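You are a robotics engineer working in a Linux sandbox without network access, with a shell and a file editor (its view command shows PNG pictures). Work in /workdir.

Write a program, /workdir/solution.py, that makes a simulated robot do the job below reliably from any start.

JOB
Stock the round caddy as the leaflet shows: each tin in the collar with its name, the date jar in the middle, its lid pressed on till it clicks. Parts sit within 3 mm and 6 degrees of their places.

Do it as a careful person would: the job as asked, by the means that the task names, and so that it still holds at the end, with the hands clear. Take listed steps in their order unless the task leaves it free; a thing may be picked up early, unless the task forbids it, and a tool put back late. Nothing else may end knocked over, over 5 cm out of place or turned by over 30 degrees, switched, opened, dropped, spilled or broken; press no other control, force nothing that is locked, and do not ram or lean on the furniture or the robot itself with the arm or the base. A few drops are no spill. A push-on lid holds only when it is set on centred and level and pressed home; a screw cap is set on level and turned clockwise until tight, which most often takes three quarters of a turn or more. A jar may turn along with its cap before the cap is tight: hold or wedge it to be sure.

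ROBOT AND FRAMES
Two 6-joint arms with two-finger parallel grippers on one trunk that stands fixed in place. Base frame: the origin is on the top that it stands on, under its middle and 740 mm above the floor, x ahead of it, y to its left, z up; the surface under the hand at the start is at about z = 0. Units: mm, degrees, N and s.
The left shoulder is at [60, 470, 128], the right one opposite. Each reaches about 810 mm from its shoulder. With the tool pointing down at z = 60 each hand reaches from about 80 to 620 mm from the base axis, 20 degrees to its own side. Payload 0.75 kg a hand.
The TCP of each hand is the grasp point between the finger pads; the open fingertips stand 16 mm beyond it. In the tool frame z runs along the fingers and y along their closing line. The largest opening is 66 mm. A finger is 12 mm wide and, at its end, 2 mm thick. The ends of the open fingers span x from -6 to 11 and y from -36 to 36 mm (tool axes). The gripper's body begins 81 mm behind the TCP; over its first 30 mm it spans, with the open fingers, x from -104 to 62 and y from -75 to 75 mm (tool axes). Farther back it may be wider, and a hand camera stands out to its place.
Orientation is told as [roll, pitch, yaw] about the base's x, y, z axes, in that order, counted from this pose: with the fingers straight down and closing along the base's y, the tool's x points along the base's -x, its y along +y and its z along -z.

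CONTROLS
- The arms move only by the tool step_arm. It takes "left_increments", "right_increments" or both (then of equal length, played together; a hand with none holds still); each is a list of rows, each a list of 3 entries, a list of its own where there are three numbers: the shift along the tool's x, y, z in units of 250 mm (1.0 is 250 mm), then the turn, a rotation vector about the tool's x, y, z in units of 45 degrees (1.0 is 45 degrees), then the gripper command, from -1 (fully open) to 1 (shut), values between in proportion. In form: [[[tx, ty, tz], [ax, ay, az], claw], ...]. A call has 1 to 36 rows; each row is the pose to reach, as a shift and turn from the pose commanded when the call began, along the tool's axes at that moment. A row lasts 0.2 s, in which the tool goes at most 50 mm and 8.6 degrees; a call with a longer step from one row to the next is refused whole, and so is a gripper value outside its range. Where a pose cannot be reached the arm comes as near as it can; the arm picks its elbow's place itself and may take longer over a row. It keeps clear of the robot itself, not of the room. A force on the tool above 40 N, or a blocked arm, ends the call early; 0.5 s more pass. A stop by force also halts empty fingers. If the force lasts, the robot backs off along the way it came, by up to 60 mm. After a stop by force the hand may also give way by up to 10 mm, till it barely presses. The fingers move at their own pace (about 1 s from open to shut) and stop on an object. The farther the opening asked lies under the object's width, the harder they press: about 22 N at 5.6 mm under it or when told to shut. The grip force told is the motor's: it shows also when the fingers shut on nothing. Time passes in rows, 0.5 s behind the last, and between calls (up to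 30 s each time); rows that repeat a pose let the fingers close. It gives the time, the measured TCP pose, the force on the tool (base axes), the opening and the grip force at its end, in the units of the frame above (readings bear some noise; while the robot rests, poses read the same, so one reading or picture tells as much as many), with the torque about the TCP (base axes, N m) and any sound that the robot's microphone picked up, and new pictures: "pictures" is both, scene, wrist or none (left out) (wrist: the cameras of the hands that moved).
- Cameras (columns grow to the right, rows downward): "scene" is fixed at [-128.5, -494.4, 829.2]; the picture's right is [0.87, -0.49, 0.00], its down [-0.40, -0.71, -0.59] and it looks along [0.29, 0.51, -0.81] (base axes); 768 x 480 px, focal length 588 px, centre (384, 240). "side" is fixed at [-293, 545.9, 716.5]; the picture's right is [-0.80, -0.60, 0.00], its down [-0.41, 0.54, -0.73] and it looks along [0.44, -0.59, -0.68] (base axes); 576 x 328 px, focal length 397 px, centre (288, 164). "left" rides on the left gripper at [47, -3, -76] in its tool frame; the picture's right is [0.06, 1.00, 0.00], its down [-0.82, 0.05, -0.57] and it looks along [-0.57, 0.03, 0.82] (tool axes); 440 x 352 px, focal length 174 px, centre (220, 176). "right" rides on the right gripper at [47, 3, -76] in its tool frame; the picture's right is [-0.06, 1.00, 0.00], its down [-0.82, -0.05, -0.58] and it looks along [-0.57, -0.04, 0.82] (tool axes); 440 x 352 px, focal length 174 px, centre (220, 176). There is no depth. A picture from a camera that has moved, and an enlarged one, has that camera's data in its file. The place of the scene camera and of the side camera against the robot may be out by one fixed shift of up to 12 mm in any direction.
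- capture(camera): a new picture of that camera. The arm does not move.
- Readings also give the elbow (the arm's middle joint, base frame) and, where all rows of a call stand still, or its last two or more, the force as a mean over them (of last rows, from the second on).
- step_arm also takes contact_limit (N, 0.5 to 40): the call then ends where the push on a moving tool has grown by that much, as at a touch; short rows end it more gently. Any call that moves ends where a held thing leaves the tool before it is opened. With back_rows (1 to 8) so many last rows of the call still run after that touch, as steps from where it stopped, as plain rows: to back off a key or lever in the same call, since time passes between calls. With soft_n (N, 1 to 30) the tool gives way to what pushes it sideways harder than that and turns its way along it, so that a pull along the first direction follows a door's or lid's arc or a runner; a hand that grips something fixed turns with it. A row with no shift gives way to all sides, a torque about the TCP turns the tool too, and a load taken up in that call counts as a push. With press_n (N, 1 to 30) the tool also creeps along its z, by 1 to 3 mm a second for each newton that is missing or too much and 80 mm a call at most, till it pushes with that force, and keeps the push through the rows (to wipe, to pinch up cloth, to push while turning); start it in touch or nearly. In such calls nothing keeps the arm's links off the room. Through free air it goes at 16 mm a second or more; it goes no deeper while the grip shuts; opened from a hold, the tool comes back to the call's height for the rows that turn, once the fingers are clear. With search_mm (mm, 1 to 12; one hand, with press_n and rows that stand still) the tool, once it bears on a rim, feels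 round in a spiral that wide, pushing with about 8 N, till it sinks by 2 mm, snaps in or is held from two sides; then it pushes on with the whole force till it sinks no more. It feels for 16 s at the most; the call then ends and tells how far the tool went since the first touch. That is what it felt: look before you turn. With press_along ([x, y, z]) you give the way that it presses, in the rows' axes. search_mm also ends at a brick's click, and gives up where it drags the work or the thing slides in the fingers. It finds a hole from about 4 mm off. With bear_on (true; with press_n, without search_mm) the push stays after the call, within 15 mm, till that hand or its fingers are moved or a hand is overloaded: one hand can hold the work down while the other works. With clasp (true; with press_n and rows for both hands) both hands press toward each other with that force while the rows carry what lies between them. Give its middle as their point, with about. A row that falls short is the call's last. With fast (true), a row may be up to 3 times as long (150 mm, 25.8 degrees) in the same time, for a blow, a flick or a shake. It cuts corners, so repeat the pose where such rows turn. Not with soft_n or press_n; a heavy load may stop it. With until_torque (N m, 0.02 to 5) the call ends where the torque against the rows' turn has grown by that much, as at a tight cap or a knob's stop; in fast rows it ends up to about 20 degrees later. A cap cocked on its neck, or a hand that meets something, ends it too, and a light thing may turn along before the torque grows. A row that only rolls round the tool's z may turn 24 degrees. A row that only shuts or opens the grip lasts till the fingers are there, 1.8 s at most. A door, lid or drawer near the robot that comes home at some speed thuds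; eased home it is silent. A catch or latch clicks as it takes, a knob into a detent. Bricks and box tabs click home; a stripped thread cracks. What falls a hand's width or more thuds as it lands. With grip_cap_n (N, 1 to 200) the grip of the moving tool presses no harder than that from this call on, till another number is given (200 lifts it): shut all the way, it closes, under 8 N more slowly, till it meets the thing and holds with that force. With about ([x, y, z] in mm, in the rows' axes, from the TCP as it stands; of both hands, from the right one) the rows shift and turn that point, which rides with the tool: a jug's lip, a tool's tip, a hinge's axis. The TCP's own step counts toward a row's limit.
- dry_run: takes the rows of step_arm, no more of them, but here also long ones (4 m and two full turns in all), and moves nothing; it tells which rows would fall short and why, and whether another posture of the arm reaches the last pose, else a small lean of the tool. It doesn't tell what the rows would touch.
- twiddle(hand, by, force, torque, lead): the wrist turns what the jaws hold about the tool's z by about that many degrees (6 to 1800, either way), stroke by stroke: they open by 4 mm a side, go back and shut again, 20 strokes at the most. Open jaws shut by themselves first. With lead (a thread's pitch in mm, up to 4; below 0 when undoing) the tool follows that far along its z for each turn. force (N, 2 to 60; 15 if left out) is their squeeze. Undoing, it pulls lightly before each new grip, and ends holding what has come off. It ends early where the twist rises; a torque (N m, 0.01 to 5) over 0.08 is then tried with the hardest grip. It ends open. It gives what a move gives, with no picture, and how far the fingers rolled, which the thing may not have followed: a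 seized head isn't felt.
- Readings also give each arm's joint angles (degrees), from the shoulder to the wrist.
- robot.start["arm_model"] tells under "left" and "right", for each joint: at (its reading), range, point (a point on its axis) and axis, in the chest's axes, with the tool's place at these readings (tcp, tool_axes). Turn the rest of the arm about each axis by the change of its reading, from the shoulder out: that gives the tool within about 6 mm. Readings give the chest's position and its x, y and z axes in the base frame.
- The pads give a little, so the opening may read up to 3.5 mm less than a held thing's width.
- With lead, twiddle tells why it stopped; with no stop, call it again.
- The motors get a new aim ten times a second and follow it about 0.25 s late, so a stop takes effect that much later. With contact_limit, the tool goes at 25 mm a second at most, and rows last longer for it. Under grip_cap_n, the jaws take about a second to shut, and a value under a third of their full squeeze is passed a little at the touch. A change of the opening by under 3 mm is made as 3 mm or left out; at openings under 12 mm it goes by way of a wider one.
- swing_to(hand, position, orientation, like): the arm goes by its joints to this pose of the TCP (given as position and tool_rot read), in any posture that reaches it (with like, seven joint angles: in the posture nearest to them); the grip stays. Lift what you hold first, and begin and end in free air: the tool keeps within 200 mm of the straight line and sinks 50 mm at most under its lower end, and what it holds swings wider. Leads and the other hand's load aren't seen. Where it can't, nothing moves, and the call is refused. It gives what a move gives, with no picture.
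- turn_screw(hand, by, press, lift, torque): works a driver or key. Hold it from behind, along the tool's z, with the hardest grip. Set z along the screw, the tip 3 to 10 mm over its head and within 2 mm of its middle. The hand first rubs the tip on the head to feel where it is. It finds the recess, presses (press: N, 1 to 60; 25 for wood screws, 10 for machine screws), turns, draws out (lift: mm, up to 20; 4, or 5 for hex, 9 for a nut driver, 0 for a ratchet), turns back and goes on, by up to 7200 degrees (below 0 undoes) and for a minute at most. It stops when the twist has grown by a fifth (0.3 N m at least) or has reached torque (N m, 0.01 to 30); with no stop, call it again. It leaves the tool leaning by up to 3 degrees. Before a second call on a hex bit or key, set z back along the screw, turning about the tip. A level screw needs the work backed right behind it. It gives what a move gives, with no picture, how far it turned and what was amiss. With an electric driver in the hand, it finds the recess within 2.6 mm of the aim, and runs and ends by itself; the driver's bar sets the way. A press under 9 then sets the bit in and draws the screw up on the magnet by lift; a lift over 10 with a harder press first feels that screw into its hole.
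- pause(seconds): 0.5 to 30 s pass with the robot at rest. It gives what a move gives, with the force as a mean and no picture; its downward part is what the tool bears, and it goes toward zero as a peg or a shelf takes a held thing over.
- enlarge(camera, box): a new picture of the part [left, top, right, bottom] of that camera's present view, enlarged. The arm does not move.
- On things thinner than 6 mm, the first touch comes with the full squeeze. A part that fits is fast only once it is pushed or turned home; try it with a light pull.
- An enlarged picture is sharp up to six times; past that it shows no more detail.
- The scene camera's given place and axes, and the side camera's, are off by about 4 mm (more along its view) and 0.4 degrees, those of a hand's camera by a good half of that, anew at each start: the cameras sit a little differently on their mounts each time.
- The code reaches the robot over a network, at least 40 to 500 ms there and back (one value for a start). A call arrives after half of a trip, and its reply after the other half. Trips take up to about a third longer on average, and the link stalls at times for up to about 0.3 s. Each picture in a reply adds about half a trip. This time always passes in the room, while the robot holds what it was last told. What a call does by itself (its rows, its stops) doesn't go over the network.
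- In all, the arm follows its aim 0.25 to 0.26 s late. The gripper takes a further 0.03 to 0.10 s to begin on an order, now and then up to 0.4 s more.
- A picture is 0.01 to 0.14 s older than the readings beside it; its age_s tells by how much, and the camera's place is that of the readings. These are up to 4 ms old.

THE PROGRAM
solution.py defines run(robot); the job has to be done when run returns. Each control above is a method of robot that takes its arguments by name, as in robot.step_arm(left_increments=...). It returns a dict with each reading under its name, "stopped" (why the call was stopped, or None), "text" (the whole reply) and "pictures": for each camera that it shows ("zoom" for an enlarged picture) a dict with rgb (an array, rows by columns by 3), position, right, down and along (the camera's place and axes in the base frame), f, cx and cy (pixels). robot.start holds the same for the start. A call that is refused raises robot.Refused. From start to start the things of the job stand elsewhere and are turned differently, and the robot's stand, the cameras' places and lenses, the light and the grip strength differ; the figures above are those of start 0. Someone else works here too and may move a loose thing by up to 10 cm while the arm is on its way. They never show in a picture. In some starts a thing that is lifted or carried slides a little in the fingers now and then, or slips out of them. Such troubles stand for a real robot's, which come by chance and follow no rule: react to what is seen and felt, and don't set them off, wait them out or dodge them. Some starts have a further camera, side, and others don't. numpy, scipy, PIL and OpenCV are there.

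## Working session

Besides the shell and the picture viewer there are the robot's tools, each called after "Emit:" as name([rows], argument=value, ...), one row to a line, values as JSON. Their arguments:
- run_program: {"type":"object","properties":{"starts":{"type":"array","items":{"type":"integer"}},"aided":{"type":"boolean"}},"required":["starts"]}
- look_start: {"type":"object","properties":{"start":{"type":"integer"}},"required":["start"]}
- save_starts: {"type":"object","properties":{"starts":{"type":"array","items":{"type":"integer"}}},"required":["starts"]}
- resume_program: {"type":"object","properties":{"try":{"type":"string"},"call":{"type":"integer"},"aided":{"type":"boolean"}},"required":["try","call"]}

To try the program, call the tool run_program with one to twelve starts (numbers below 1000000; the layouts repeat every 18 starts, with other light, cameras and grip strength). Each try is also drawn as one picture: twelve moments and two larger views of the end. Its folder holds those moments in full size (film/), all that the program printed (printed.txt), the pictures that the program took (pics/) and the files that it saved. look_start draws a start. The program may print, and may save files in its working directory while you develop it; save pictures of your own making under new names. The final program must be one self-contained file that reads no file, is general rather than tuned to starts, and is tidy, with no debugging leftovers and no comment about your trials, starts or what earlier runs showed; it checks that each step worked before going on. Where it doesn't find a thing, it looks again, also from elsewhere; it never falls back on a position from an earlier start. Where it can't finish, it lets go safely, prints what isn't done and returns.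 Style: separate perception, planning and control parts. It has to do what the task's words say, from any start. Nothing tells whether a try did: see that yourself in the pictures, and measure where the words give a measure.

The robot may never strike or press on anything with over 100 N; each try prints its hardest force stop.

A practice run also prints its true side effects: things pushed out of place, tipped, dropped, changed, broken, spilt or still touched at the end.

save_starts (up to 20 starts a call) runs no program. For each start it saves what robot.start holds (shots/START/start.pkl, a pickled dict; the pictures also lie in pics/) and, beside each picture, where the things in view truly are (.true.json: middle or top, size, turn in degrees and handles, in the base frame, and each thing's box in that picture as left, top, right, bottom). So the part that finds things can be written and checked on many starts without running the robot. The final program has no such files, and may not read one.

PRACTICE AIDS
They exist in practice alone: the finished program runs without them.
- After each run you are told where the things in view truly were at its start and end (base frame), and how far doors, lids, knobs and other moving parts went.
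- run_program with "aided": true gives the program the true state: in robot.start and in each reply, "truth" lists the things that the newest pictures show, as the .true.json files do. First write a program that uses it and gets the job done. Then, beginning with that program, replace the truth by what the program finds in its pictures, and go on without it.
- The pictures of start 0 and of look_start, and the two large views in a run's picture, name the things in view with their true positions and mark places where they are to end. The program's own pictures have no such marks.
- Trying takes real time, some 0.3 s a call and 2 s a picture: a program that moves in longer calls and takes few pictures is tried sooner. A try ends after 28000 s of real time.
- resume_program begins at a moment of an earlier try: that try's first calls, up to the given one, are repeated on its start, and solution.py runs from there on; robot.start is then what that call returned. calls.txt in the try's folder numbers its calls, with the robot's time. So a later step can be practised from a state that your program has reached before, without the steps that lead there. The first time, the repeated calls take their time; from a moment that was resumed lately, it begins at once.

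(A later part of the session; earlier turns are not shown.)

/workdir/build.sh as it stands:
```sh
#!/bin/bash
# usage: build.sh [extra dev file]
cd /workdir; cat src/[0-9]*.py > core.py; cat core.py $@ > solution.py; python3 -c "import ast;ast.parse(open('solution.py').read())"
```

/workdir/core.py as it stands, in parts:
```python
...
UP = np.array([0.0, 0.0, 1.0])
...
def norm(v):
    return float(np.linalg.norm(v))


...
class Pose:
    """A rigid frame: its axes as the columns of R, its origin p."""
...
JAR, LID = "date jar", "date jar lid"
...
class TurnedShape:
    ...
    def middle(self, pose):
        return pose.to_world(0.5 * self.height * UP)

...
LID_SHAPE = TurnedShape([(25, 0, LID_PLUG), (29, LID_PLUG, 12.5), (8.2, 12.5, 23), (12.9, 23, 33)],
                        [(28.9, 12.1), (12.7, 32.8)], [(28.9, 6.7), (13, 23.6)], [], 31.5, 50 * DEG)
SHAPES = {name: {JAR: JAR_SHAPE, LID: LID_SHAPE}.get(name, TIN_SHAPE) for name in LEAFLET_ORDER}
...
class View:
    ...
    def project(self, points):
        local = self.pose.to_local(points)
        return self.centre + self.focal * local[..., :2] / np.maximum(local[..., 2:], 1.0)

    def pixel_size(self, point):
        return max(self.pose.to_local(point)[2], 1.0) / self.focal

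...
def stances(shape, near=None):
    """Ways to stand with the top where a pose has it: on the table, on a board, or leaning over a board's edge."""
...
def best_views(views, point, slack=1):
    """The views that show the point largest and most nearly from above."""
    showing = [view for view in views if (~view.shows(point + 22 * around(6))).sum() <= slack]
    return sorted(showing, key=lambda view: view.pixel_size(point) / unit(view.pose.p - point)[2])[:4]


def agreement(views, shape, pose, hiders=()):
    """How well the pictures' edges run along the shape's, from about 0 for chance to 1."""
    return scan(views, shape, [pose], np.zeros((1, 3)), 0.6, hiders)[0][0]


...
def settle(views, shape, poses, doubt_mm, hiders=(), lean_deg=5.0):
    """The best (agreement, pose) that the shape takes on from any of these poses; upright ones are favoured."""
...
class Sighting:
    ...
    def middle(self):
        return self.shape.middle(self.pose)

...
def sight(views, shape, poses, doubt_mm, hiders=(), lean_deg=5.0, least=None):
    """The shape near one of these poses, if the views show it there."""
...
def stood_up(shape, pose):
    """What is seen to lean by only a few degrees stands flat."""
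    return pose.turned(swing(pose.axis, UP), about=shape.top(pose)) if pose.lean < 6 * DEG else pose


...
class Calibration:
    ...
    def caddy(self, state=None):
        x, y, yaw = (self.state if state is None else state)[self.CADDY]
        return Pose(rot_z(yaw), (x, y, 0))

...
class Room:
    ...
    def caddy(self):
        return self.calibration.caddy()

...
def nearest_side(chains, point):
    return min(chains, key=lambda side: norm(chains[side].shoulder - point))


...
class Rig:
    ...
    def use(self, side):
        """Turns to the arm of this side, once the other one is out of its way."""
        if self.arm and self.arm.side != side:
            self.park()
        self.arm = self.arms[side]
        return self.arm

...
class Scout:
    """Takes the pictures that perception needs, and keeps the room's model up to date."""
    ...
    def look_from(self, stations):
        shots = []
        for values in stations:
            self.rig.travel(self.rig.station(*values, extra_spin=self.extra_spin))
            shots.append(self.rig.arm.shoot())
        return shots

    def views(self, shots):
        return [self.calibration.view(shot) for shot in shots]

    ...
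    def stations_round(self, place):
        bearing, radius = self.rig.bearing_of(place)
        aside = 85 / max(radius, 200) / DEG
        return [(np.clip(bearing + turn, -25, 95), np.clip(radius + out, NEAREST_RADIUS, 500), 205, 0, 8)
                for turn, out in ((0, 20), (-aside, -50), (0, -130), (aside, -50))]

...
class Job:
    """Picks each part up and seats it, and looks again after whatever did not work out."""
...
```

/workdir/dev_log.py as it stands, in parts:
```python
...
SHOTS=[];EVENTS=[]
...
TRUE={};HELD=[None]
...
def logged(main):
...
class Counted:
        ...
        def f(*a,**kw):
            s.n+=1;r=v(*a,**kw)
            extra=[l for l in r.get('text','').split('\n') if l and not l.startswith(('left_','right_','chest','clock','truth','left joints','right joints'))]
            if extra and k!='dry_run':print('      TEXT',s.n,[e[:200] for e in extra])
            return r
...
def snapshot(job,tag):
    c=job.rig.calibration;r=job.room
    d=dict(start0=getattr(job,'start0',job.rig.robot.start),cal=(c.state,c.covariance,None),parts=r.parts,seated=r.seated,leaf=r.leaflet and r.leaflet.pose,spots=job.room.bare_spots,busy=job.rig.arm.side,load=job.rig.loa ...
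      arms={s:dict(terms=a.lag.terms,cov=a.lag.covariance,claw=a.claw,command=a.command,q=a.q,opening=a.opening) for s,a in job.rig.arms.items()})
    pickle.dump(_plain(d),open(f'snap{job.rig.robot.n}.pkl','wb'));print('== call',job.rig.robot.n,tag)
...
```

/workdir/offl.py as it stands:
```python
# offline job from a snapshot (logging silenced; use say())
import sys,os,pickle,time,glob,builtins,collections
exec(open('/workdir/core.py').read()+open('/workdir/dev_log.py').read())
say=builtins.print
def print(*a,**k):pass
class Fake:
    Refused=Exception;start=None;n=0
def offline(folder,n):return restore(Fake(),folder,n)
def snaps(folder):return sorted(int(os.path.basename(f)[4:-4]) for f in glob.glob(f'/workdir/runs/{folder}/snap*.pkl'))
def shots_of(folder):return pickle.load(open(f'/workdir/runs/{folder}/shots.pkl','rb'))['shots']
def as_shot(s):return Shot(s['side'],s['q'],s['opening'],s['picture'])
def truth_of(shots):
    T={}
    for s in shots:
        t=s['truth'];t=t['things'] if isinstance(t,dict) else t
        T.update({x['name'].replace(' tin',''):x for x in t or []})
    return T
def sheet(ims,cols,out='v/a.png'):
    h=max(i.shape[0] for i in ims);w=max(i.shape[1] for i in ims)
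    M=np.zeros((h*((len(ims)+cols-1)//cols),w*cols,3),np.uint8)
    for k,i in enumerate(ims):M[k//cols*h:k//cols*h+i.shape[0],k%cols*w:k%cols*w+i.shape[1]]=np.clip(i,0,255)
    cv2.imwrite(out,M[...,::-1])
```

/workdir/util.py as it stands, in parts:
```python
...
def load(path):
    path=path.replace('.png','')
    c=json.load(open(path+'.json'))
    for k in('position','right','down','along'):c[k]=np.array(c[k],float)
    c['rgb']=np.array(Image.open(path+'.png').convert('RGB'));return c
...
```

View /workdir/runs/025_start52/film.png

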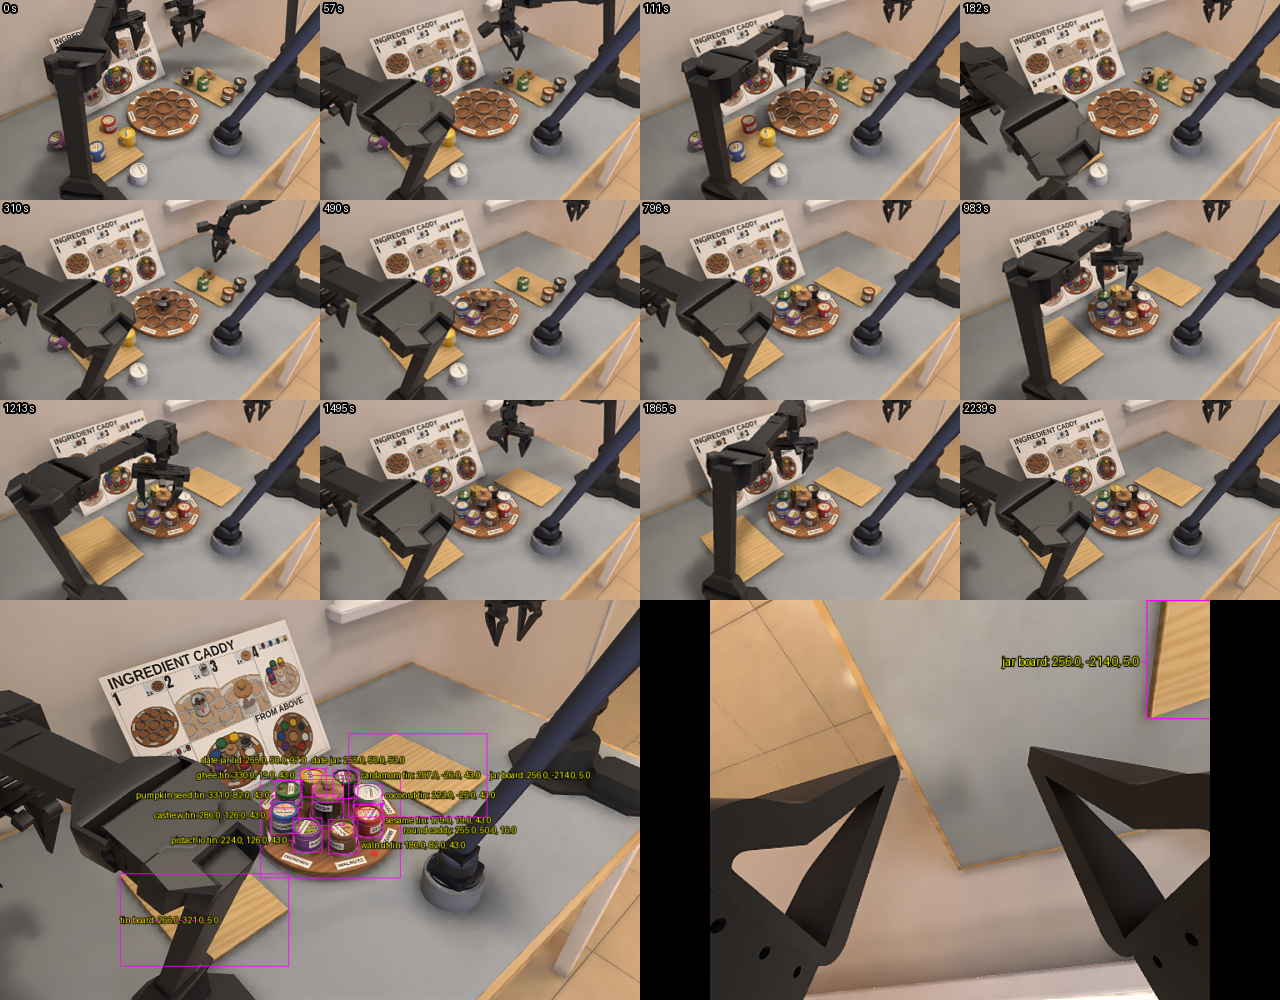

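```bash
cd /workdir; cat > dev_b.py <<'E'

# dev: full run; searches only take the pictures, and go on from the truth
def truth_pose(job,name):
    x=TRUE.get(name+' tin') or TRUE[name];c=TRUE['round caddy']
    return np.array(x['centre'])+(job.room.caddy.p-c['centre'])*[1,1,0],x['tilt']
def _search(sc,name):
    job=JOB[0];last=sc.room.parts.pop(name,None);sh=SHAPES[name]
    m,t=truth_pose(job,name);at=last.p if last else m
    sc.rig.use(nearest_side(sc.rig.chains,at));views=sc.views(sc.look_from(sc.stations_round(at)))
    m,t=truth_pose(job,name);snapshot(job,'searched');print('SEARCHED',name,'shot',len(SHOTS)-1,'true',m,t,'last',at)
    if t>40:raise RuntimeError('fallen')
    guess=Pose(p=m-sh.height/2*UP);f=sight(views,sh,[guess]+stances(sh,guess),5,least=0.01)
    sc.room.parts[name]=stood_up(sh,f.pose) if f and norm(f.middle-m)<8 else guess
Scout.search=_search
Job.TRIES=6
_run=run
def main(robot):
    _run(robot);snapshot(JOB[0],'end')
run=logged(main)
E
./build.sh dev_log.py dev_b.py
```

```text
(no output)
```

Emit:
run_program(starts=[52,54,56,57,58,59,60,61,62,63,64,65], aided=true)

```text
start 52: the program ran to its end; ended at 918 s after 335 calls; force stops 0; side effects: none; picture: runs/026_start52/film.png
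truly, at the start (base frame, mm): round caddy middle [255.0, 50.0, 16.0], turned -90.0 degrees; walnut tin middle [138.0, -192.0, 33.0], turned -180.0 degrees; sesame tin middle [310.0, 256.0, 33.0], turned -83.0 degrees; coconut tin middle [86.0, 301.0, 23.0], turned -13.0 degrees; cardamom tin middle [147.0, -282.0, 33.0], turned 144.0 degrees; ghee tin middle [217.0, 243.0, 33.0], turned 149.0 degrees; pumpkin seed tin middle [253.0, -172.0, 33.0], turned -86.0 degrees; cashew tin middle [233.0, 351.0, 33.0], turned -30.0 degrees; pistachio tin middle [357.0, 419.0, 30.0], turned -157.0 degrees; date jar middle [321.0, -152.0, 43.0], turned -174.0 degrees; date jar lid middle [292.0, -263.0, 28.0], turned 22.0 degrees; jar board middle [256.0, -214.0, 5.0], turned -86.0 degrees; leaflet middle [533.0, 80.0, 133.0], turned -89.0 degrees; tin board middle [266.0, 321.0, 5.0], turned -90.0 degrees
truly, at the end (base frame, mm): round caddy middle [255.0, 50.0, 16.0], turned -90.0 degrees; walnut tin middle [180.0, 82.0, 43.0], turned 173.0 degrees; sesame tin middle [180.0, 19.0, 43.0], turned -67.0 degrees; coconut tin middle [224.0, -25.0, 43.0], turned -110.0 degrees; cardamom tin middle [287.0, -26.0, 43.0], turned 144.0 degrees; ghee tin middle [331.0, 19.0, 43.0], turned 143.0 degrees; pumpkin seed tin middle [331.0, 81.0, 43.0], turned -35.0 degrees; cashew tin middle [286.0, 126.0, 43.0], turned -127.0 degrees; pistachio tin middle [223.0, 126.0, 43.0], turned 116.0 degrees; date jar middle [256.0, 51.0, 53.0], turned -159.0 degrees; date jar lid middle [256.0, 51.0, 97.0], turned 44.0 degrees; tin board middle [266.0, 321.0, 5.0], turned -90.0 degrees; jar board middle [256.0, -214.0, 5.0], turned -86.0 degrees

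start 54: the program ran to its end; ended at 887 s after 339 calls; force stops 0; side effects: none; picture: runs/026_start54/film.png
truly, at the start (base frame, mm): round caddy middle [209.0, -1.0, 16.0], turned -89.0 degrees; walnut tin middle [59.0, -209.0, 28.0], turned -58.0 degrees; sesame tin middle [317.0, 193.0, 33.0], turned -33.0 degrees; coconut tin middle [94.0, 336.0, 33.0], turned -124.0 degrees; cardamom tin middle [57.0, -288.0, 28.0], turned 98.0 degrees; ghee tin middle [70.0, 217.0, 31.0], turned -13.0 degrees; pumpkin seed tin middle [151.0, -208.0, 33.0], turned -157.0 degrees; cashew tin middle [261.0, 294.0, 33.0], turned 72.0 degrees; pistachio tin middle [183.0, 362.0, 30.0], turned -23.0 degrees; date jar middle [301.0, -224.0, 43.0], turned -113.0 degrees; date jar lid middle [226.0, -324.0, 28.0], turned 32.0 degrees; leaflet middle [480.0, -75.0, 133.0], turned -92.0 degrees; jar board middle [205.0, -265.0, 5.0], turned -90.0 degrees; tin board middle [205.0, 265.0, 5.0], turned -90.0 degrees
truly, at the end (base frame, mm): round caddy middle [209.0, -1.0, 16.0], turned -89.0 degrees; walnut tin middle [133.0, 29.0, 43.0], turned -97.0 degrees; sesame tin middle [134.0, -33.0, 43.0], turned -10.0 degrees; coconut tin middle [179.0, -78.0, 43.0], turned 131.0 degrees; cardamom tin middle [241.0, -76.0, 43.0], turned 47.0 degrees; ghee tin middle [285.0, -31.0, 43.0], turned 49.0 degrees; pumpkin seed tin middle [284.0, 30.0, 43.0], turned 129.0 degrees; cashew tin middle [239.0, 75.0, 43.0], turned -26.0 degrees; pistachio tin middle [177.0, 75.0, 43.0], turned -53.0 degrees; date jar middle [209.0, -2.0, 53.0], turned -72.0 degrees; date jar lid middle [209.0, -2.0, 97.0], turned 71.0 degrees; tin board middle [205.0, 265.0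, 5.0], turned -90.0 degrees; jar board middle [205.0, -265.0, 5.0], turned -90.0 degrees

start 56: the program ran to its end; ended at 788 s after 328 calls; force stops 0; side effects: none; picture: runs/026_start56/film.png
truly, at the start (base frame, mm): round caddy middle [305.0, 100.0, 16.0], turned -90.0 degrees; walnut tin middle [191.0, -68.0, 30.0], turned 86.0 degrees; sesame tin middle [359.0, 319.0, 33.0], turned 11.0 degrees; coconut tin middle [211.0, 433.0, 33.0], turned 26.0 degrees; cardamom tin middle [258.0, -306.0, 23.0], turned -151.0 degrees; ghee tin middle [250.0, 331.0, 33.0], turned 85.0 degrees; pumpkin seed tin middle [262.0, -85.0, 33.0], turned 170.0 degrees; cashew tin middle [410.0, 432.0, 33.0], turned -109.0 degrees; pistachio tin middle [319.0, 405.0, 33.0], turned -84.0 degrees; date jar middle [429.0, -100.0, 43.0], turned 100.0 degrees; date jar lid middle [376.0, -204.0, 28.0], turned 162.0 degrees; jar board middle [305.0, -165.0, 5.0], turned -90.0 degrees; tin board middle [315.0, 380.0, 5.0], turned -78.0 degrees; leaflet middle [586.0, 52.0, 133.0], turned -90.0 degrees
truly, at the end (base frame, mm): round caddy middle [305.0, 100.0, 16.0], turned -90.0 degrees; walnut tin middle [228.0, 131.0, 43.0], turned 48.0 degrees; sesame tin middle [230.0, 69.0, 43.0], turned 19.0 degrees; coconut tin middle [273.0, 25.0, 43.0], turned -93.0 degrees; cardamom tin middle [336.0, 24.0, 43.0], turned -129.0 degrees; ghee tin middle [381.0, 69.0, 43.0], turned 70.0 degrees; pumpkin seed tin middle [381.0, 132.0, 43.0], turned -130.0 degrees; cashew tin middle [336.0, 177.0, 43.0], turned -79.0 degrees; pistachio tin middle [274.0, 175.0, 43.0], turned -121.0 degrees; date jar middle [305.0, 100.0, 53.0], turned 120.0 degrees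; date jar lid middle [305.0, 100.0, 97.0], turned 168.0 degrees; tin board middle [315.0, 380.0, 5.0], turned -78.0 degrees; jar board middle [305.0, -165.0, 5.0], turned -90.0 degrees

start 57: the program ran to its end; ended at 867 s after 367 calls; force stops 0; side effects: none; picture: runs/026_start57/film.png
truly, at the start (base frame, mm): round caddy middle [319.0, 11.0, 16.0], turned 174.0 degrees; walnut tin middle [152.0, -194.0, 27.0], turned -131.0 degrees; sesame tin middle [441.0, 286.0, 30.0], turned 50.0 degrees; coconut tin middle [144.0, 331.0, 23.0], turned 57.0 degrees; cardamom tin middle [263.0, -372.0, 28.0], turned 44.0 degrees; ghee tin middle [229.0, 251.0, 33.0], turned -6.0 degrees; pumpkin seed tin middle [260.0, -209.0, 33.0], turned -144.0 degrees; cashew tin middle [281.0, 327.0, 33.0], turned 2.0 degrees; pistachio tin middle [296.0, 232.0, 33.0], turned -90.0 degrees; date jar middle [378.0, -223.0, 43.0], turned 149.0 degrees; date jar lid middle [360.0, -310.0, 28.0], turned 90.0 degrees; jar board middle [305.0, -265.0, 5.0], turned -90.0 degrees; tin board middle [305.0, 265.0, 5.0], turned -90.0 degrees; leaflet middle [589.0, 83.0, 133.0], turned -90.0 degrees
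truly, at the end (base frame, mm): round caddy middle [319.0, 11.0, 16.0], turned 174.0 degrees; walnut tin middle [358.0, 84.0, 43.0], turned -78.0 degrees; sesame tin middle [296.0, 89.0, 43.0], turned 179.0 degrees; coconut tin middle [247.0, 51.0, 43.0], turned 80.0 degrees; cardamom tin middle [240.0, -12.0, 43.0], turned 34.0 degrees; ghee tin middle [279.0, -61.0, 43.0], turned 16.0 degrees; pumpkin seed tin middle [342.0, -68.0, 43.0], turned -129.0 degrees; cashew tin middle [391.0, -28.0, 43.0], turned -52.0 degrees; pistachio tin middle [398.0, 33.0, 43.0], turned -60.0 degrees; date jar middle [319.0, 12.0, 53.0], turned 172.0 degrees; date jar lid middle [319.0, 12.0, 97.0], turned 121.0 degrees; jar board middle [305.0, -265.0, 5.0], turned -90.0 degrees; tin board middle [305.0, 265.0, 5.0], turned -90.0 degrees

start 58: the program ran to its end; ended at 859 s after 354 calls; force stops 0; side effects: none; picture: runs/026_start58/film.png
truly, at the start (base frame, mm): round caddy middle [355.0, 50.0, 16.0], turned -90.0 degrees; walnut tin middle [208.0, -131.0, 28.0], turned -8.0 degrees; sesame tin middle [496.0, 338.0, 29.0], turned -44.0 degrees; coconut tin middle [211.0, 347.0, 29.0], turned -76.0 degrees; cardamom tin middle [231.0, -341.0, 23.0], turned -113.0 degrees; ghee tin middle [350.0, 260.0, 33.0], turned 129.0 degrees; pumpkin seed tin middle [297.0, -193.0, 33.0], turned 55.0 degrees; cashew tin middle [388.0, 361.0, 33.0], turned 134.0 degrees; pistachio tin middle [306.0, 384.0, 33.0], turned -103.0 degrees; date jar middle [400.0, -153.0, 43.0], turned 47.0 degrees; date jar lid middle [386.0, -284.0, 28.0], turned 157.0 degrees; jar board middle [355.0, -215.0, 5.0], turned -90.0 degrees; tin board middle [355.0,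 315.0, 5.0], turned -90.0 degrees; leaflet middle [618.0, 75.0, 133.0], turned -90.0 degrees
truly, at the end (base frame, mm): round caddy middle [355.0, 50.0, 16.0], turned -90.0 degrees; walnut tin middle [278.0, 82.0, 43.0], turned -30.0 degrees; sesame tin middle [280.0, 19.0, 43.0], turned -65.0 degrees; coconut tin middle [323.0, -25.0, 43.0], turned -167.0 degrees; cardamom tin middle [387.0, -26.0, 43.0], turned -91.0 degrees; ghee tin middle [430.0, 19.0, 43.0], turned 115.0 degrees; pumpkin seed tin middle [431.0, 81.0, 43.0], turned 137.0 degrees; cashew tin middle [387.0, 125.0, 43.0], turned 172.0 degrees; pistachio tin middle [324.0, 126.0, 43.0], turned -133.0 degrees; date jar middle [355.0, 51.0, 53.0], turned 61.0 degrees; date jar lid middle [355.0, 51.0, 97.0], turned -173.0 degrees; tin board middle [355.0, 315.0, 5.0], turned -90.0 degrees; jar board middle [355.0, -215.0, 5.0], turned -90.0 degrees

start 59: the program ran to its end; ended at 1156 s after 433 calls; force stops 0; side effects: none; picture: runs/026_start59/film.png
truly, at the start (base frame, mm): round caddy middle [345.0, 49.0, 16.0], turned 94.0 degrees; walnut tin middle [241.0, -167.0, 33.0], turned 28.0 degrees; sesame tin middle [473.0, 269.0, 33.0], turned 44.0 degrees; coconut tin middle [202.0, 374.0, 27.0], turned -33.0 degrees; cardamom tin middle [245.0, -314.0, 29.0], turned -61.0 degrees; ghee tin middle [272.0, 273.0, 33.0], turned -90.0 degrees; pumpkin seed tin middle [346.0, -145.0, 33.0], turned -19.0 degrees; cashew tin middle [382.0, 352.0, 33.0], turned -63.0 degrees; pistachio tin middle [355.0, 273.0, 33.0], turned -90.0 degrees; date jar middle [465.0, -166.0, 43.0], turned 29.0 degrees; date jar lid middle [461.0, -274.0, 28.0], turned 28.0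 degrees; jar board middle [355.0, -215.0, 5.0], turned -90.0 degrees; tin board middle [355.0, 315.0, 5.0], turned -90.0 degrees; leaflet middle [623.0, 80.0, 133.0], turned -90.0 degrees
truly, at the end (base frame, mm): round caddy middle [345.0, 49.0, 16.0], turned 94.0 degrees; walnut tin middle [423.0, 23.0, 43.0], turned 42.0 degrees; sesame tin middle [418.0, 86.0, 43.0], turned 55.0 degrees; coconut tin middle [370.0, 127.0, 43.0], turned 27.0 degrees; cardamom tin middle [308.0, 123.0, 43.0], turned -12.0 degrees; ghee tin middle [266.0, 76.0, 43.0], turned -105.0 degrees; pumpkin seed tin middle [272.0, 12.0, 43.0], turned -64.0 degrees; cashew tin middle [319.0, -28.0, 43.0], turned -58.0 degrees; pistachio tin middle [381.0, -25.0, 43.0], turned -115.0 degrees; date jar middle [345.0, 50.0, 53.0], turned 52.0 degrees; date jar lid middle [345.0, 50.0, 97.0], turned 69.0 degrees; tin board middle [355.0, 315.0, 5.0], turned -90.0 degrees; jar board middle [355.0, -215.0, 5.0], turned -90.0 degrees

start 60: the program ran to its end; ended at 802 s after 325 calls; force stops 0; side effects: none; picture: runs/026_start60/film.png
truly, at the start (base frame, mm): round caddy middle [305.0, 0.0, 16.0], turned -90.0 degrees; walnut tin middle [159.0, -209.0, 28.0], turned -59.0 degrees; sesame tin middle [440.0, 207.0, 31.0], turned 150.0 degrees; coconut tin middle [128.0, 336.0, 23.0], turned -37.0 degrees; cardamom tin middle [236.0, -322.0, 33.0], turned 77.0 degrees; ghee tin middle [222.0, 223.0, 33.0], turned -90.0 degrees; pumpkin seed tin middle [315.0, -185.0, 33.0], turned 11.0 degrees; cashew tin middle [417.0, 335.0, 33.0], turned -116.0 degrees; pistachio tin middle [305.0, 223.0, 33.0], turned -90.0 degrees; date jar middle [444.0, -276.0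, 40.0], turned -102.0 degrees; date jar lid middle [328.0, -319.0, 28.0], turned 7.0 degrees; tin board middle [305.0, 265.0, 5.0], turned -90.0 degrees; jar board middle [305.0, -265.0, 5.0], turned -90.0 degrees; leaflet middle [586.0, -29.0, 133.0], turned -88.0 degrees
truly, at the end (base frame, mm): round caddy middle [305.0, 0.0, 16.0], turned -90.0 degrees; walnut tin middle [229.0, 31.0, 43.0], turned -86.0 degrees; sesame tin middle [229.0, -31.0, 43.0], turned 114.0 degrees; coconut tin middle [275.0, -76.0, 43.0], turned -173.0 degrees; cardamom tin middle [336.0, -76.0, 43.0], turned 107.0 degrees; ghee tin middle [380.0, -31.0, 43.0], turned -82.0 degrees; pumpkin seed tin middle [382.0, 32.0, 43.0], turned 76.0 degrees; cashew tin middle [336.0, 76.0, 43.0], turned 132.0 degrees; pistachio tin middle [274.0, 75.0, 43.0], turned -105.0 degrees; date jar middle [305.0, 1.0, 53.0], turned -92.0 degrees; date jar lid middle [305.0, 1.0, 97.0], turned 36.0 degrees; tin board middle [305.0, 265.0, 5.0], turned -90.0 degrees; jar board middle [305.0, -265.0, 5.0], turned -90.0 degrees

start 61: the program ran to its end; ended at 818 s after 334 calls; force stops 0; side effects: none; picture: runs/026_start61/film.png
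truly, at the start (base frame, mm): round caddy middle [255.0, 0.0, 16.0], turned -90.0 degrees; walnut tin middle [106.0, -245.0, 28.0], turned -20.0 degrees; sesame tin middle [274.0, 204.0, 33.0], turned -46.0 degrees; coconut tin middle [87.0, 275.0, 23.0], turned -134.0 degrees; cardamom tin middle [179.0, -338.0, 33.0], turned 33.0 degrees; ghee tin middle [179.0, 210.0, 33.0], turned -97.0 degrees; pumpkin seed tin middle [269.0, -326.0, 33.0], turned -25.0 degrees; cashew tin middle [272.0, 321.0, 33.0], turned -97.0 degrees; pistachio tin middle [348.0, 311.0, 33.0], turned 97.0 degrees; date jar middle [246.0, -210.0, 43.0], turned 112.0 degrees; date jar lid middle [366.0, -335.0, 28.0], turned -89.0 degrees; leaflet middle [523.0, -30.0, 133.0], turned -91.0 degrees; jar board middle [253.0, -275.0, 5.0], turned -88.0 degrees; tin board middle [267.0, 279.0, 5.0], turned -97.0 degrees
truly, at the end (base frame, mm): round caddy middle [255.0, 0.0, 16.0], turned -90.0 degrees; walnut tin middle [180.0, 32.0, 43.0], turned -49.0 degrees; sesame tin middle [179.0, -30.0, 43.0], turned -16.0 degrees; coconut tin middle [224.0, -75.0, 43.0], turned 167.0 degrees; cardamom tin middle [286.0, -76.0, 43.0], turned 56.0 degrees; ghee tin middle [331.0, -32.0, 43.0], turned -81.0 degrees; pumpkin seed tin middle [330.0, 32.0, 43.0], turned -70.0 degrees; cashew tin middle [286.0, 76.0, 43.0], turned 166.0 degrees; pistachio tin middle [223.0, 75.0, 43.0], turned 59.0 degrees; date jar middle [255.0, 1.0, 53.0], turned 127.0 degrees; date jar lid middle [255.0, 1.0, 97.0], turned -44.0 degrees; tin board middle [267.0, 279.0, 5.0], turned -97.0 degrees; jar board middle [253.0, -275.0, 5.0], turned -88.0 degrees

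start 62: the program ran to its end; ended at 799 s after 321 calls; force stops 0; side effects: none; picture: runs/026_start62/film.png
truly, at the start (base frame, mm): round caddy middle [314.0, 12.0, 16.0], turned -92.0 degrees; walnut tin middle [158.0, -184.0, 28.0], turned 75.0 degrees; sesame tin middle [396.0, 272.0, 33.0], turned -61.0 degrees; coconut tin middle [208.0, 338.0, 33.0], turned 87.0 degrees; cardamom tin middle [132.0, -303.0, 23.0], turned 96.0 degrees; ghee tin middle [220.0, 234.0, 33.0], turned 81.0 degrees; pumpkin seed tin middle [293.0, -185.0, 33.0], turned 83.0 degrees; cashew tin middle [363.0, 360.0, 33.0], turned -122.0 degrees; pistachio tin middle [298.0, 229.0, 33.0], turned -133.0 degrees; date jar middle [388.0, -225.0, 43.0], turned -90.0 degrees; date jar lid middle [338.0, -322.0, 28.0], turned 112.0 degrees; jar board middle [305.0, -265.0, 5.0], turned -90.0 degrees; leaflet middle [593.0, 40.0, 133.0], turned -90.0 degrees; tin board middle [325.0, 287.0, 5.0], turned -96.0 degrees
truly, at the end (base frame, mm): round caddy middle [314.0, 12.0, 16.0], turned -92.0 degrees; walnut tin middle [240.0, 45.0, 43.0], turned 39.0 degrees; sesame tin middle [238.0, -17.0, 43.0], turned -53.0 degrees; coconut tin middle [281.0, -62.0, 43.0], turned 110.0 degrees; cardamom tin middle [343.0, -65.0, 43.0], turned 97.0 degrees; ghee tin middle [388.0, -22.0, 43.0], turned 88.0 degrees; pumpkin seed tin middle [392.0, 41.0, 43.0], turned 143.0 degrees; cashew tin middle [348.0, 86.0, 43.0], turned -77.0 degrees; pistachio tin middle [285.0, 88.0, 43.0], turned -148.0 degrees; date jar middle [315.0, 12.0, 53.0], turned -67.0 degrees; date jar lid middle [315.0, 12.0, 97.0], turned 142.0 degrees; tin board middle [325.0, 287.0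, 5.0], turned -96.0 degrees; jar board middle [305.0, -265.0, 5.0], turned -90.0 degrees

start 63: the program ran to its end; ended at 888 s after 317 calls; force stops 0; side effects: none; picture: runs/026_start63/film.png
truly, at the start (base frame, mm): round caddy middle [305.0, 0.0, 16.0], turned -90.0 degrees; walnut tin middle [195.0, -218.0, 33.0], turned 118.0 degrees; sesame tin middle [359.0, 269.0, 33.0], turned -179.0 degrees; coconut tin middle [187.0, 330.0, 33.0], turned 35.0 degrees; cardamom tin middle [245.0, -360.0, 31.0], turned 45.0 degrees; ghee tin middle [195.0, 183.0, 33.0], turned 173.0 degrees; pumpkin seed tin middle [295.0, -245.0, 33.0], turned 27.0 degrees; cashew tin middle [373.0, 349.0, 33.0], turned -34.0 degrees; pistachio tin middle [289.0, 208.0, 33.0], turned -2.0 degrees; date jar middle [408.0, -212.0, 43.0], turned -92.0 degrees; date jar lid middle [354.0, -327.0, 28.0], turned -169.0 degrees; leaflet middle [561.0, 2.0, 133.0], turned -90.0 degrees; tin board middle [305.0, 265.0, 5.0], turned -90.0 degrees; jar board middle [305.0, -265.0, 5.0], turned -90.0 degrees
truly, at the end (base frame, mm): round caddy middle [305.0, 0.0, 16.0], turned -90.0 degrees; walnut tin middle [229.0, 32.0, 43.0], turned 134.0 degrees; sesame tin middle [230.0, -31.0, 43.0], turned -164.0 degrees; coconut tin middle [273.0, -75.0, 43.0], turned 64.0 degrees; cardamom tin middle [337.0, -76.0, 43.0], turned 125.0 degrees; ghee tin middle [380.0, -32.0, 43.0], turned -173.0 degrees; pumpkin seed tin middle [381.0, 31.0, 43.0], turned 94.0 degrees; cashew tin middle [336.0, 77.0, 43.0], turned 11.0 degrees; pistachio tin middle [274.0, 75.0, 43.0], turned -9.0 degrees; date jar middle [305.0, 0.0, 53.0], turned -70.0 degrees; date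 jar lid middle [305.0, 0.0, 97.0], turned -131.0 degrees; jar board middle [305.0, -265.0, 5.0], turned -90.0 degrees; tin board middle [305.0, 265.0, 5.0], turned -90.0 degrees

start 64: the program ran to its end; ended at 941 s after 394 calls; force stops 0; side effects: none; picture: runs/026_start64/film.png
truly, at the start (base frame, mm): round caddy middle [364.0, 34.0, 16.0], turned -89.0 degrees; walnut tin middle [242.0, -206.0, 33.0], turned 19.0 degrees; sesame tin middle [493.0, 330.0, 29.0], turned -100.0 degrees; coconut tin middle [267.0, 421.0, 30.0], turned 22.0 degrees; cardamom tin middle [204.0, -303.0, 23.0], turned 14.0 degrees; ghee tin middle [209.0, 258.0, 29.0], turned -150.0 degrees; pumpkin seed tin middle [354.0, -192.0, 33.0], turned -134.0 degrees; cashew tin middle [350.0, 274.0, 33.0], turned 121.0 degrees; pistachio tin middle [418.0, 350.0, 33.0], turned 178.0 degrees; date jar middle [459.0, -182.0, 43.0], turned 100.0 degrees; date jar lid middle [459.0, -269.0, 28.0], turned -23.0 degrees; jar board middle [355.0, -215.0, 5.0], turned -90.0 degrees; tin board middle [352.0, 320.0, 5.0], turned -92.0 degrees; leaflet middle [633.0, 45.0, 133.0], turned -90.0 degrees
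truly, at the end (base frame, mm): round caddy middle [364.0, 34.0, 16.0], turned -89.0 degrees; walnut tin middle [288.0, 65.0, 43.0], turned 34.0 degrees; sesame tin middle [288.0, 1.0, 43.0], turned -150.0 degrees; coconut tin middle [333.0, -43.0, 43.0], turned -7.0 degrees; cardamom tin middle [396.0, -42.0, 43.0], turned 26.0 degrees; ghee tin middle [440.0, 4.0, 43.0], turned -151.0 degrees; pumpkin seed tin middle [439.0, 67.0, 43.0], turned -18.0 degrees; cashew tin middle [394.0, 109.0, 43.0], turned 180.0 degrees; pistachio tin middle [331.0, 108.0, 43.0], turned 148.0 degrees; date jar middle [364.0, 34.0, 53.0], turned 122.0 degrees; date jar lid middle [364.0, 34.0, 97.0], turned 11.0 degrees; tin board middle [352.0, 320.0, 5.0], turned -92.0 degrees; jar board middle [355.0, -215.0, 5.0], turned -90.0 degrees

start 65: the program ran to its end; ended at 883 s after 387 calls; force stops 0; side effects: none; picture: runs/026_start65/film.png
truly, at the start (base frame, mm): round caddy middle [305.0, 0.0, 16.0], turned -90.0 degrees; walnut tin middle [209.0, -181.0, 33.0], turned 6.0 degrees; sesame tin middle [383.0, 226.0, 33.0], turned 79.0 degrees; coconut tin middle [213.0, 381.0, 23.0], turned -151.0 degrees; cardamom tin middle [141.0, -327.0, 23.0], turned -122.0 degrees; ghee tin middle [219.0, 221.0, 33.0], turned -94.0 degrees; pumpkin seed tin middle [305.0, -223.0, 33.0], turned -90.0 degrees; cashew tin middle [337.0, 332.0, 33.0], turned -144.0 degrees; pistachio tin middle [296.0, 239.0, 33.0], turned 81.0 degrees; date jar middle [423.0, -189.0, 43.0], turned -179.0 degrees; date jar lid middle [404.0, -291.0, 28.0], turned -126.0 degrees; tin board middle [305.0, 257.0, 5.0], turned -94.0 degrees; jar board middle [305.0, -265.0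, 5.0], turned -90.0 degrees; leaflet middle [583.0, -21.0, 133.0], turned -88.0 degrees
truly, at the end (base frame, mm): round caddy middle [305.0, 0.0, 16.0], turned -90.0 degrees; walnut tin middle [230.0, 32.0, 43.0], turned 5.0 degrees; sesame tin middle [229.0, -30.0, 43.0], turned 42.0 degrees; coconut tin middle [273.0, -76.0, 43.0], turned 128.0 degrees; cardamom tin middle [336.0, -76.0, 43.0], turned -152.0 degrees; ghee tin middle [380.0, -31.0, 43.0], turned -96.0 degrees; pumpkin seed tin middle [381.0, 31.0, 43.0], turned -23.0 degrees; cashew tin middle [336.0, 76.0, 43.0], turned -99.0 degrees; pistachio tin middle [273.0, 76.0, 43.0], turned 66.0 degrees; date jar middle [305.0, 0.0, 53.0], turned -157.0 degrees; date jar lid middle [305.0, 0.0, 97.0], turned -95.0 degrees; jar board middle [305.0, -265.0, 5.0], turned -90.0 degrees; tin board middle [305.0, 257.0, 5.0], turned -94.0 degrees
```

```bash
cd /workdir; for d in runs/026*; do echo "## $d"; grep -E "Looking again|SEARCHED|MOVED|SEAT .* False|SEAT date jar lid|confirmed date jar lid|Not done|Giving" $d/log.txt | cut -c1-150; done
```

```text
## runs/026_start52
        confirmed date jar lid [ 291.  -262.9   10.7] 0 0.53
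        confirmed date jar lid [ 290.8 -263.    10.3] 0 0.57
   SEAT date jar lid True ('0.48 2.3 0.1', array([ 0.2, -0.1,  1.3]))
Looking again: the pumpkin seed is not where it was.
SEARCHED pumpkin seed shot 60 true [ 213.2 -258.7   33. ] 0 last [ 252.3 -172.3    8.7]
   SEAT date jar lid False None
SEARCHED date jar lid shot 106 true [257.   50.4  97. ] 0 last [256.   49.4  80. ]
   SEAT date jar lid True ('0.63 1.7 1.1', array([0. , 0.9, 0.2]))
## runs/026_start54
        confirmed date jar lid [ 225.9 -322.5    8.3] 0 0.56
        confirmed date jar lid [ 224.4 -322.5   10.3] 0 0.56
        confirmed date jar lid [ 224.4 -322.4   10.3] 0 0.56
   SEAT date jar lid True ('0.57 1.9 0.2', array([ 0.7, -0.2,  0.9]))
   SEAT date jar lid True ('0.73 1.3 0.6', array([ 0.7, -1.6,  0.3]))
## runs/026_start56
SEARCHED date jar lid shot 38 true [ 375.8 -204.    28. ] 0 last [ 375.8 -204.    28. ]
        confirmed date jar lid [ 370.8 -204.1    8. ] 0 0.55
        confirmed date jar lid [ 371.2 -203.8    8.6] 0 0.47
   SEAT date jar lid True ('0.52 2.1 0.4', array([-0.7, -0.3,  0.6]))
   SEAT date jar lid True ('0.72 1.3 0.7', array([-1.4, -0.4,  1. ]))
## runs/026_start57
        confirmed date jar lid [ 370.2 -309.6   10. ] 0 0.57
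        confirmed date jar lid [ 370.2 -309.6   10.2] 0 0.63
   SEAT date jar lid True ('0.51 2.2 0.4', array([-0.2,  0.6,  0.4]))
   SEAT date jar lid True ('0.67 1.5 0.6', array([-0.1,  1.4,  0.9]))
## runs/026_start58
        confirmed date jar lid [ 384.3 -285.4   10.4] 0 0.58
        confirmed date jar lid [ 384.4 -284.4    9.7] 0 0.57
   SEAT date jar lid True ('0.50 2.2 0.3', array([0.3, 0.7, 0.1]))
   SEAT date jar lid True ('0.68 1.5 0.9', array([ 0.7, -0.3,  0.6]))
## runs/026_start59
        confirmed date jar lid [ 462.7 -280.1   11.9] 0 0.55
        confirmed date jar lid [ 462.8 -279.8   12.3] 0 0.52
   SEAT date jar lid True ('0.45 2.4 0.3', array([0. , 0.2, 0.4]))
Looking again: the pistachio is not where it was.
SEARCHED pistachio shot 45 true [410.8 279.   33. ] 0 last [364.7 267.4  10.7]
   SEAT date jar lid False None
SEARCHED date jar lid shot 121 true [352.   45.4  97. ] 0 last [352.   44.4  80. ]
   SEAT walnut False None
   SEAT date jar lid True ('0.60 1.8 1.1', array([-1.6,  0.3,  0.7]))
SEARCHED walnut shot 131 true [430.   18.4  43. ] 0 last [429.4  17.3  20. ]
   SEAT walnut False None
   SEAT date jar lid True ('0.58 1.9 1.2', array([-1.5,  0.4,  0.3]))
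SEARCHED walnut shot 141 true [430.   18.4  43. ] 0 last [429.4  17.3  20. ]
Not done: walnut not in place.
## runs/026_start60
Looking again: the date jar is not where it was.
SEARCHED date jar shot 33 true [ 483.  -334.3   33. ] 0 last [ 434.7 -271.9    9.5]
        confirmed date jar lid [ 328.9 -316.3   10.5] 0 0.53
        confirmed date jar lid [ 329.  -316.5   10.7] 0 0.51
   SEAT date jar lid True ('0.52 2.1 0.2', array([-0.3, -0. ,  1.3]))
   SEAT date jar lid True ('0.60 1.8 0.9', array([-0.2,  0.2,  0.2]))
## runs/026_start61
        confirmed date jar lid [ 369.6 -333.8    9.6] 0 0.61
        confirmed date jar lid [ 369.3 -334.1   10.6] 0 0.59
   SEAT date jar lid True ('0.55 2.0 0.6', array([0.3, 0.1, 1.1]))
   SEAT date jar lid True ('0.69 1.4 1.4', array([0.3, 0.2, 1.4]))
## runs/026_start62
        confirmed date jar lid [ 330.3 -326.8   10.1] 0 0.59
        confirmed date jar lid [ 330.  -326.4    9.9] 0 0.58
   SEAT date jar lid True ('0.48 2.3 0.8', array([-0. , -0.1,  1.7]))
   SEAT date jar lid True ('0.71 1.4 0.9', array([ 0.3, -0.3,  0.7]))
## runs/026_start63
        confirmed date jar lid [ 348.3 -328.9    9.6] 0 0.55
        confirmed date jar lid [ 348.6 -328.4    8. ] 0 0.60
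   SEAT date jar lid True ('0.56 1.9 0.4', array([ 0.5, -0.8,  0. ]))
   SEAT date jar lid True ('0.69 1.4 0.5', array([ 1.2, -1.5,  0.8]))
## runs/026_start64
        confirmed date jar lid [ 456.7 -270.3   11.9] 0 0.54
        confirmed date jar lid [ 457.1 -270.7   12.2] 0 0.53
   SEAT date jar lid True ('0.47 2.3 0.6', array([0. , 0.2, 0.5]))
Looking again: the left arm did not finish its move (stopped in row 7 (left hand): the held thing left the tool; the commanded pose is now the measure
SEARCHED pumpkin seed shot 65 true [141.8  -6.7  23. ] 0 last [173.8  59.3  32. ]
   SEAT date jar lid True ('0.58 1.9 0.5', array([0.1, 0.4, 0.9]))
## runs/026_start65
        confirmed date jar lid [ 410.3 -292.    10.1] 0 0.61
        confirmed date jar lid [ 410.6 -291.8   10.3] 0 0.58
   SEAT date jar lid True ('0.53 2.1 0.2', array([ 0.2, -0.2, -0.1]))
Looking again: there is no way to put the ghee down.
Looking again: there is no way to put the ghee down.
SEARCHED ghee shot 73 true [150.  157.5  23. ] 0 last [150. 160.   0.]
   SEAT date jar lid True ('0.64 1.6 0.7', array([ 0.4, -0.8,  0.7]))
```

```bash
cd /workdir; cat > t_lid2.py <<'E'
from offl import *
ims=[]
for f in ['026_start56','026_start52','026_start54','026_start59','026_start63']:
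    job=offline(f,snaps(f)[0]);S=shots_of(f);T=truth_of(S[:28]);views=job.scout.views(map(as_shot,S[:28]));off=job.room.caddy.p[:2]-T['round caddy']['centre'][:2]
    m=np.array(T[LID]['centre'])+np.r_[off,0];vs=best_views(views,m)
    a,p=settle(vs,LID_SHAPE,[Pose(p=m*[1,1,0]+10*UP)],6);say(f,'%.2f'%a,LID_SHAPE.middle(p)-m,[round(agreement([v],LID_SHAPE,p),2) for v in vs],T[LID])
    ev=[e for e in pickle.load(open(f'runs/{f}/shots.pkl','rb'))['events'] if e[0]=='part' and e[2]==33 and e[1]>28]
    for k in sorted({e[1] for e in ev})[-2:]:
        job.rig.calibration.state=S[k]['cal'];vs.append(job.scout.views([as_shot(S[k])])[0])
    row=[]
    for v in vs:
        ctr=v.project(m);s=50/v.pixel_size(m);M=np.array([[105/s,0,105-ctr[0]*105/s],[0,105/s,105-ctr[1]*105/s]])
        row.append(cv2.warpAffine(v.rgb,M,(210,210),flags=cv2.INTER_CUBIC))
    ims+=row+[np.zeros((210,210,3),np.uint8)]*(6-len(row))
sheet(ims,6)
E
python3 t_lid2.py
```

```text
026_start56 0.48 [-4.8 -1.3 -1.4] [0.38, 0.36, 0.41, 0.46] {'name': 'date jar lid', 'centre': [376.0, -204.0, 28.0], 'size': [58.0, 58.0, 35.0], 'yaw': 162.0, 'tilt': 0, 'foot_top_z': [10.0, 45.0]}
026_start52 0.62 [-2.2  0.1  0.4] [0.48, 0.62, 0.46, 0.52] {'name': 'date jar lid', 'centre': [292.0, -263.0, 28.0], 'size': [58.0, 58.0, 35.0], 'yaw': 22.0, 'tilt': 0, 'foot_top_z': [10.0, 45.0]}
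026_start54 0.54 [-1.3 -1.3 -2.6] [0.56, 0.48, 0.28, 0.54] {'name': 'date jar lid', 'centre': [226.0, -324.0, 28.0], 'size': [58.0, 58.0, 35.0], 'yaw': 32.0, 'tilt': 0, 'foot_top_z': [10.0, 45.0]}
026_start59 0.58 [-4.6 -2.4 -1.3] [0.52, 0.55, 0.44, 0.45] {'name': 'date jar lid', 'centre': [461.0, -274.0, 28.0], 'size': [58.0, 58.0, 35.0], 'yaw': 28.0, 'tilt': 0, 'foot_top_z': [10.0, 45.0]}
026_start63 0.55 [ 0.1 -1.9 -1.4] [0.62, 0.55, 0.45, 0.24] {'name': 'date jar lid', 'centre': [354.0, -327.0, 28.0], 'size': [58.0, 58.0, 35.0], 'yaw': -169.0, 'tilt': 0, 'foot_top_z': [10.0, 45.0]}
```

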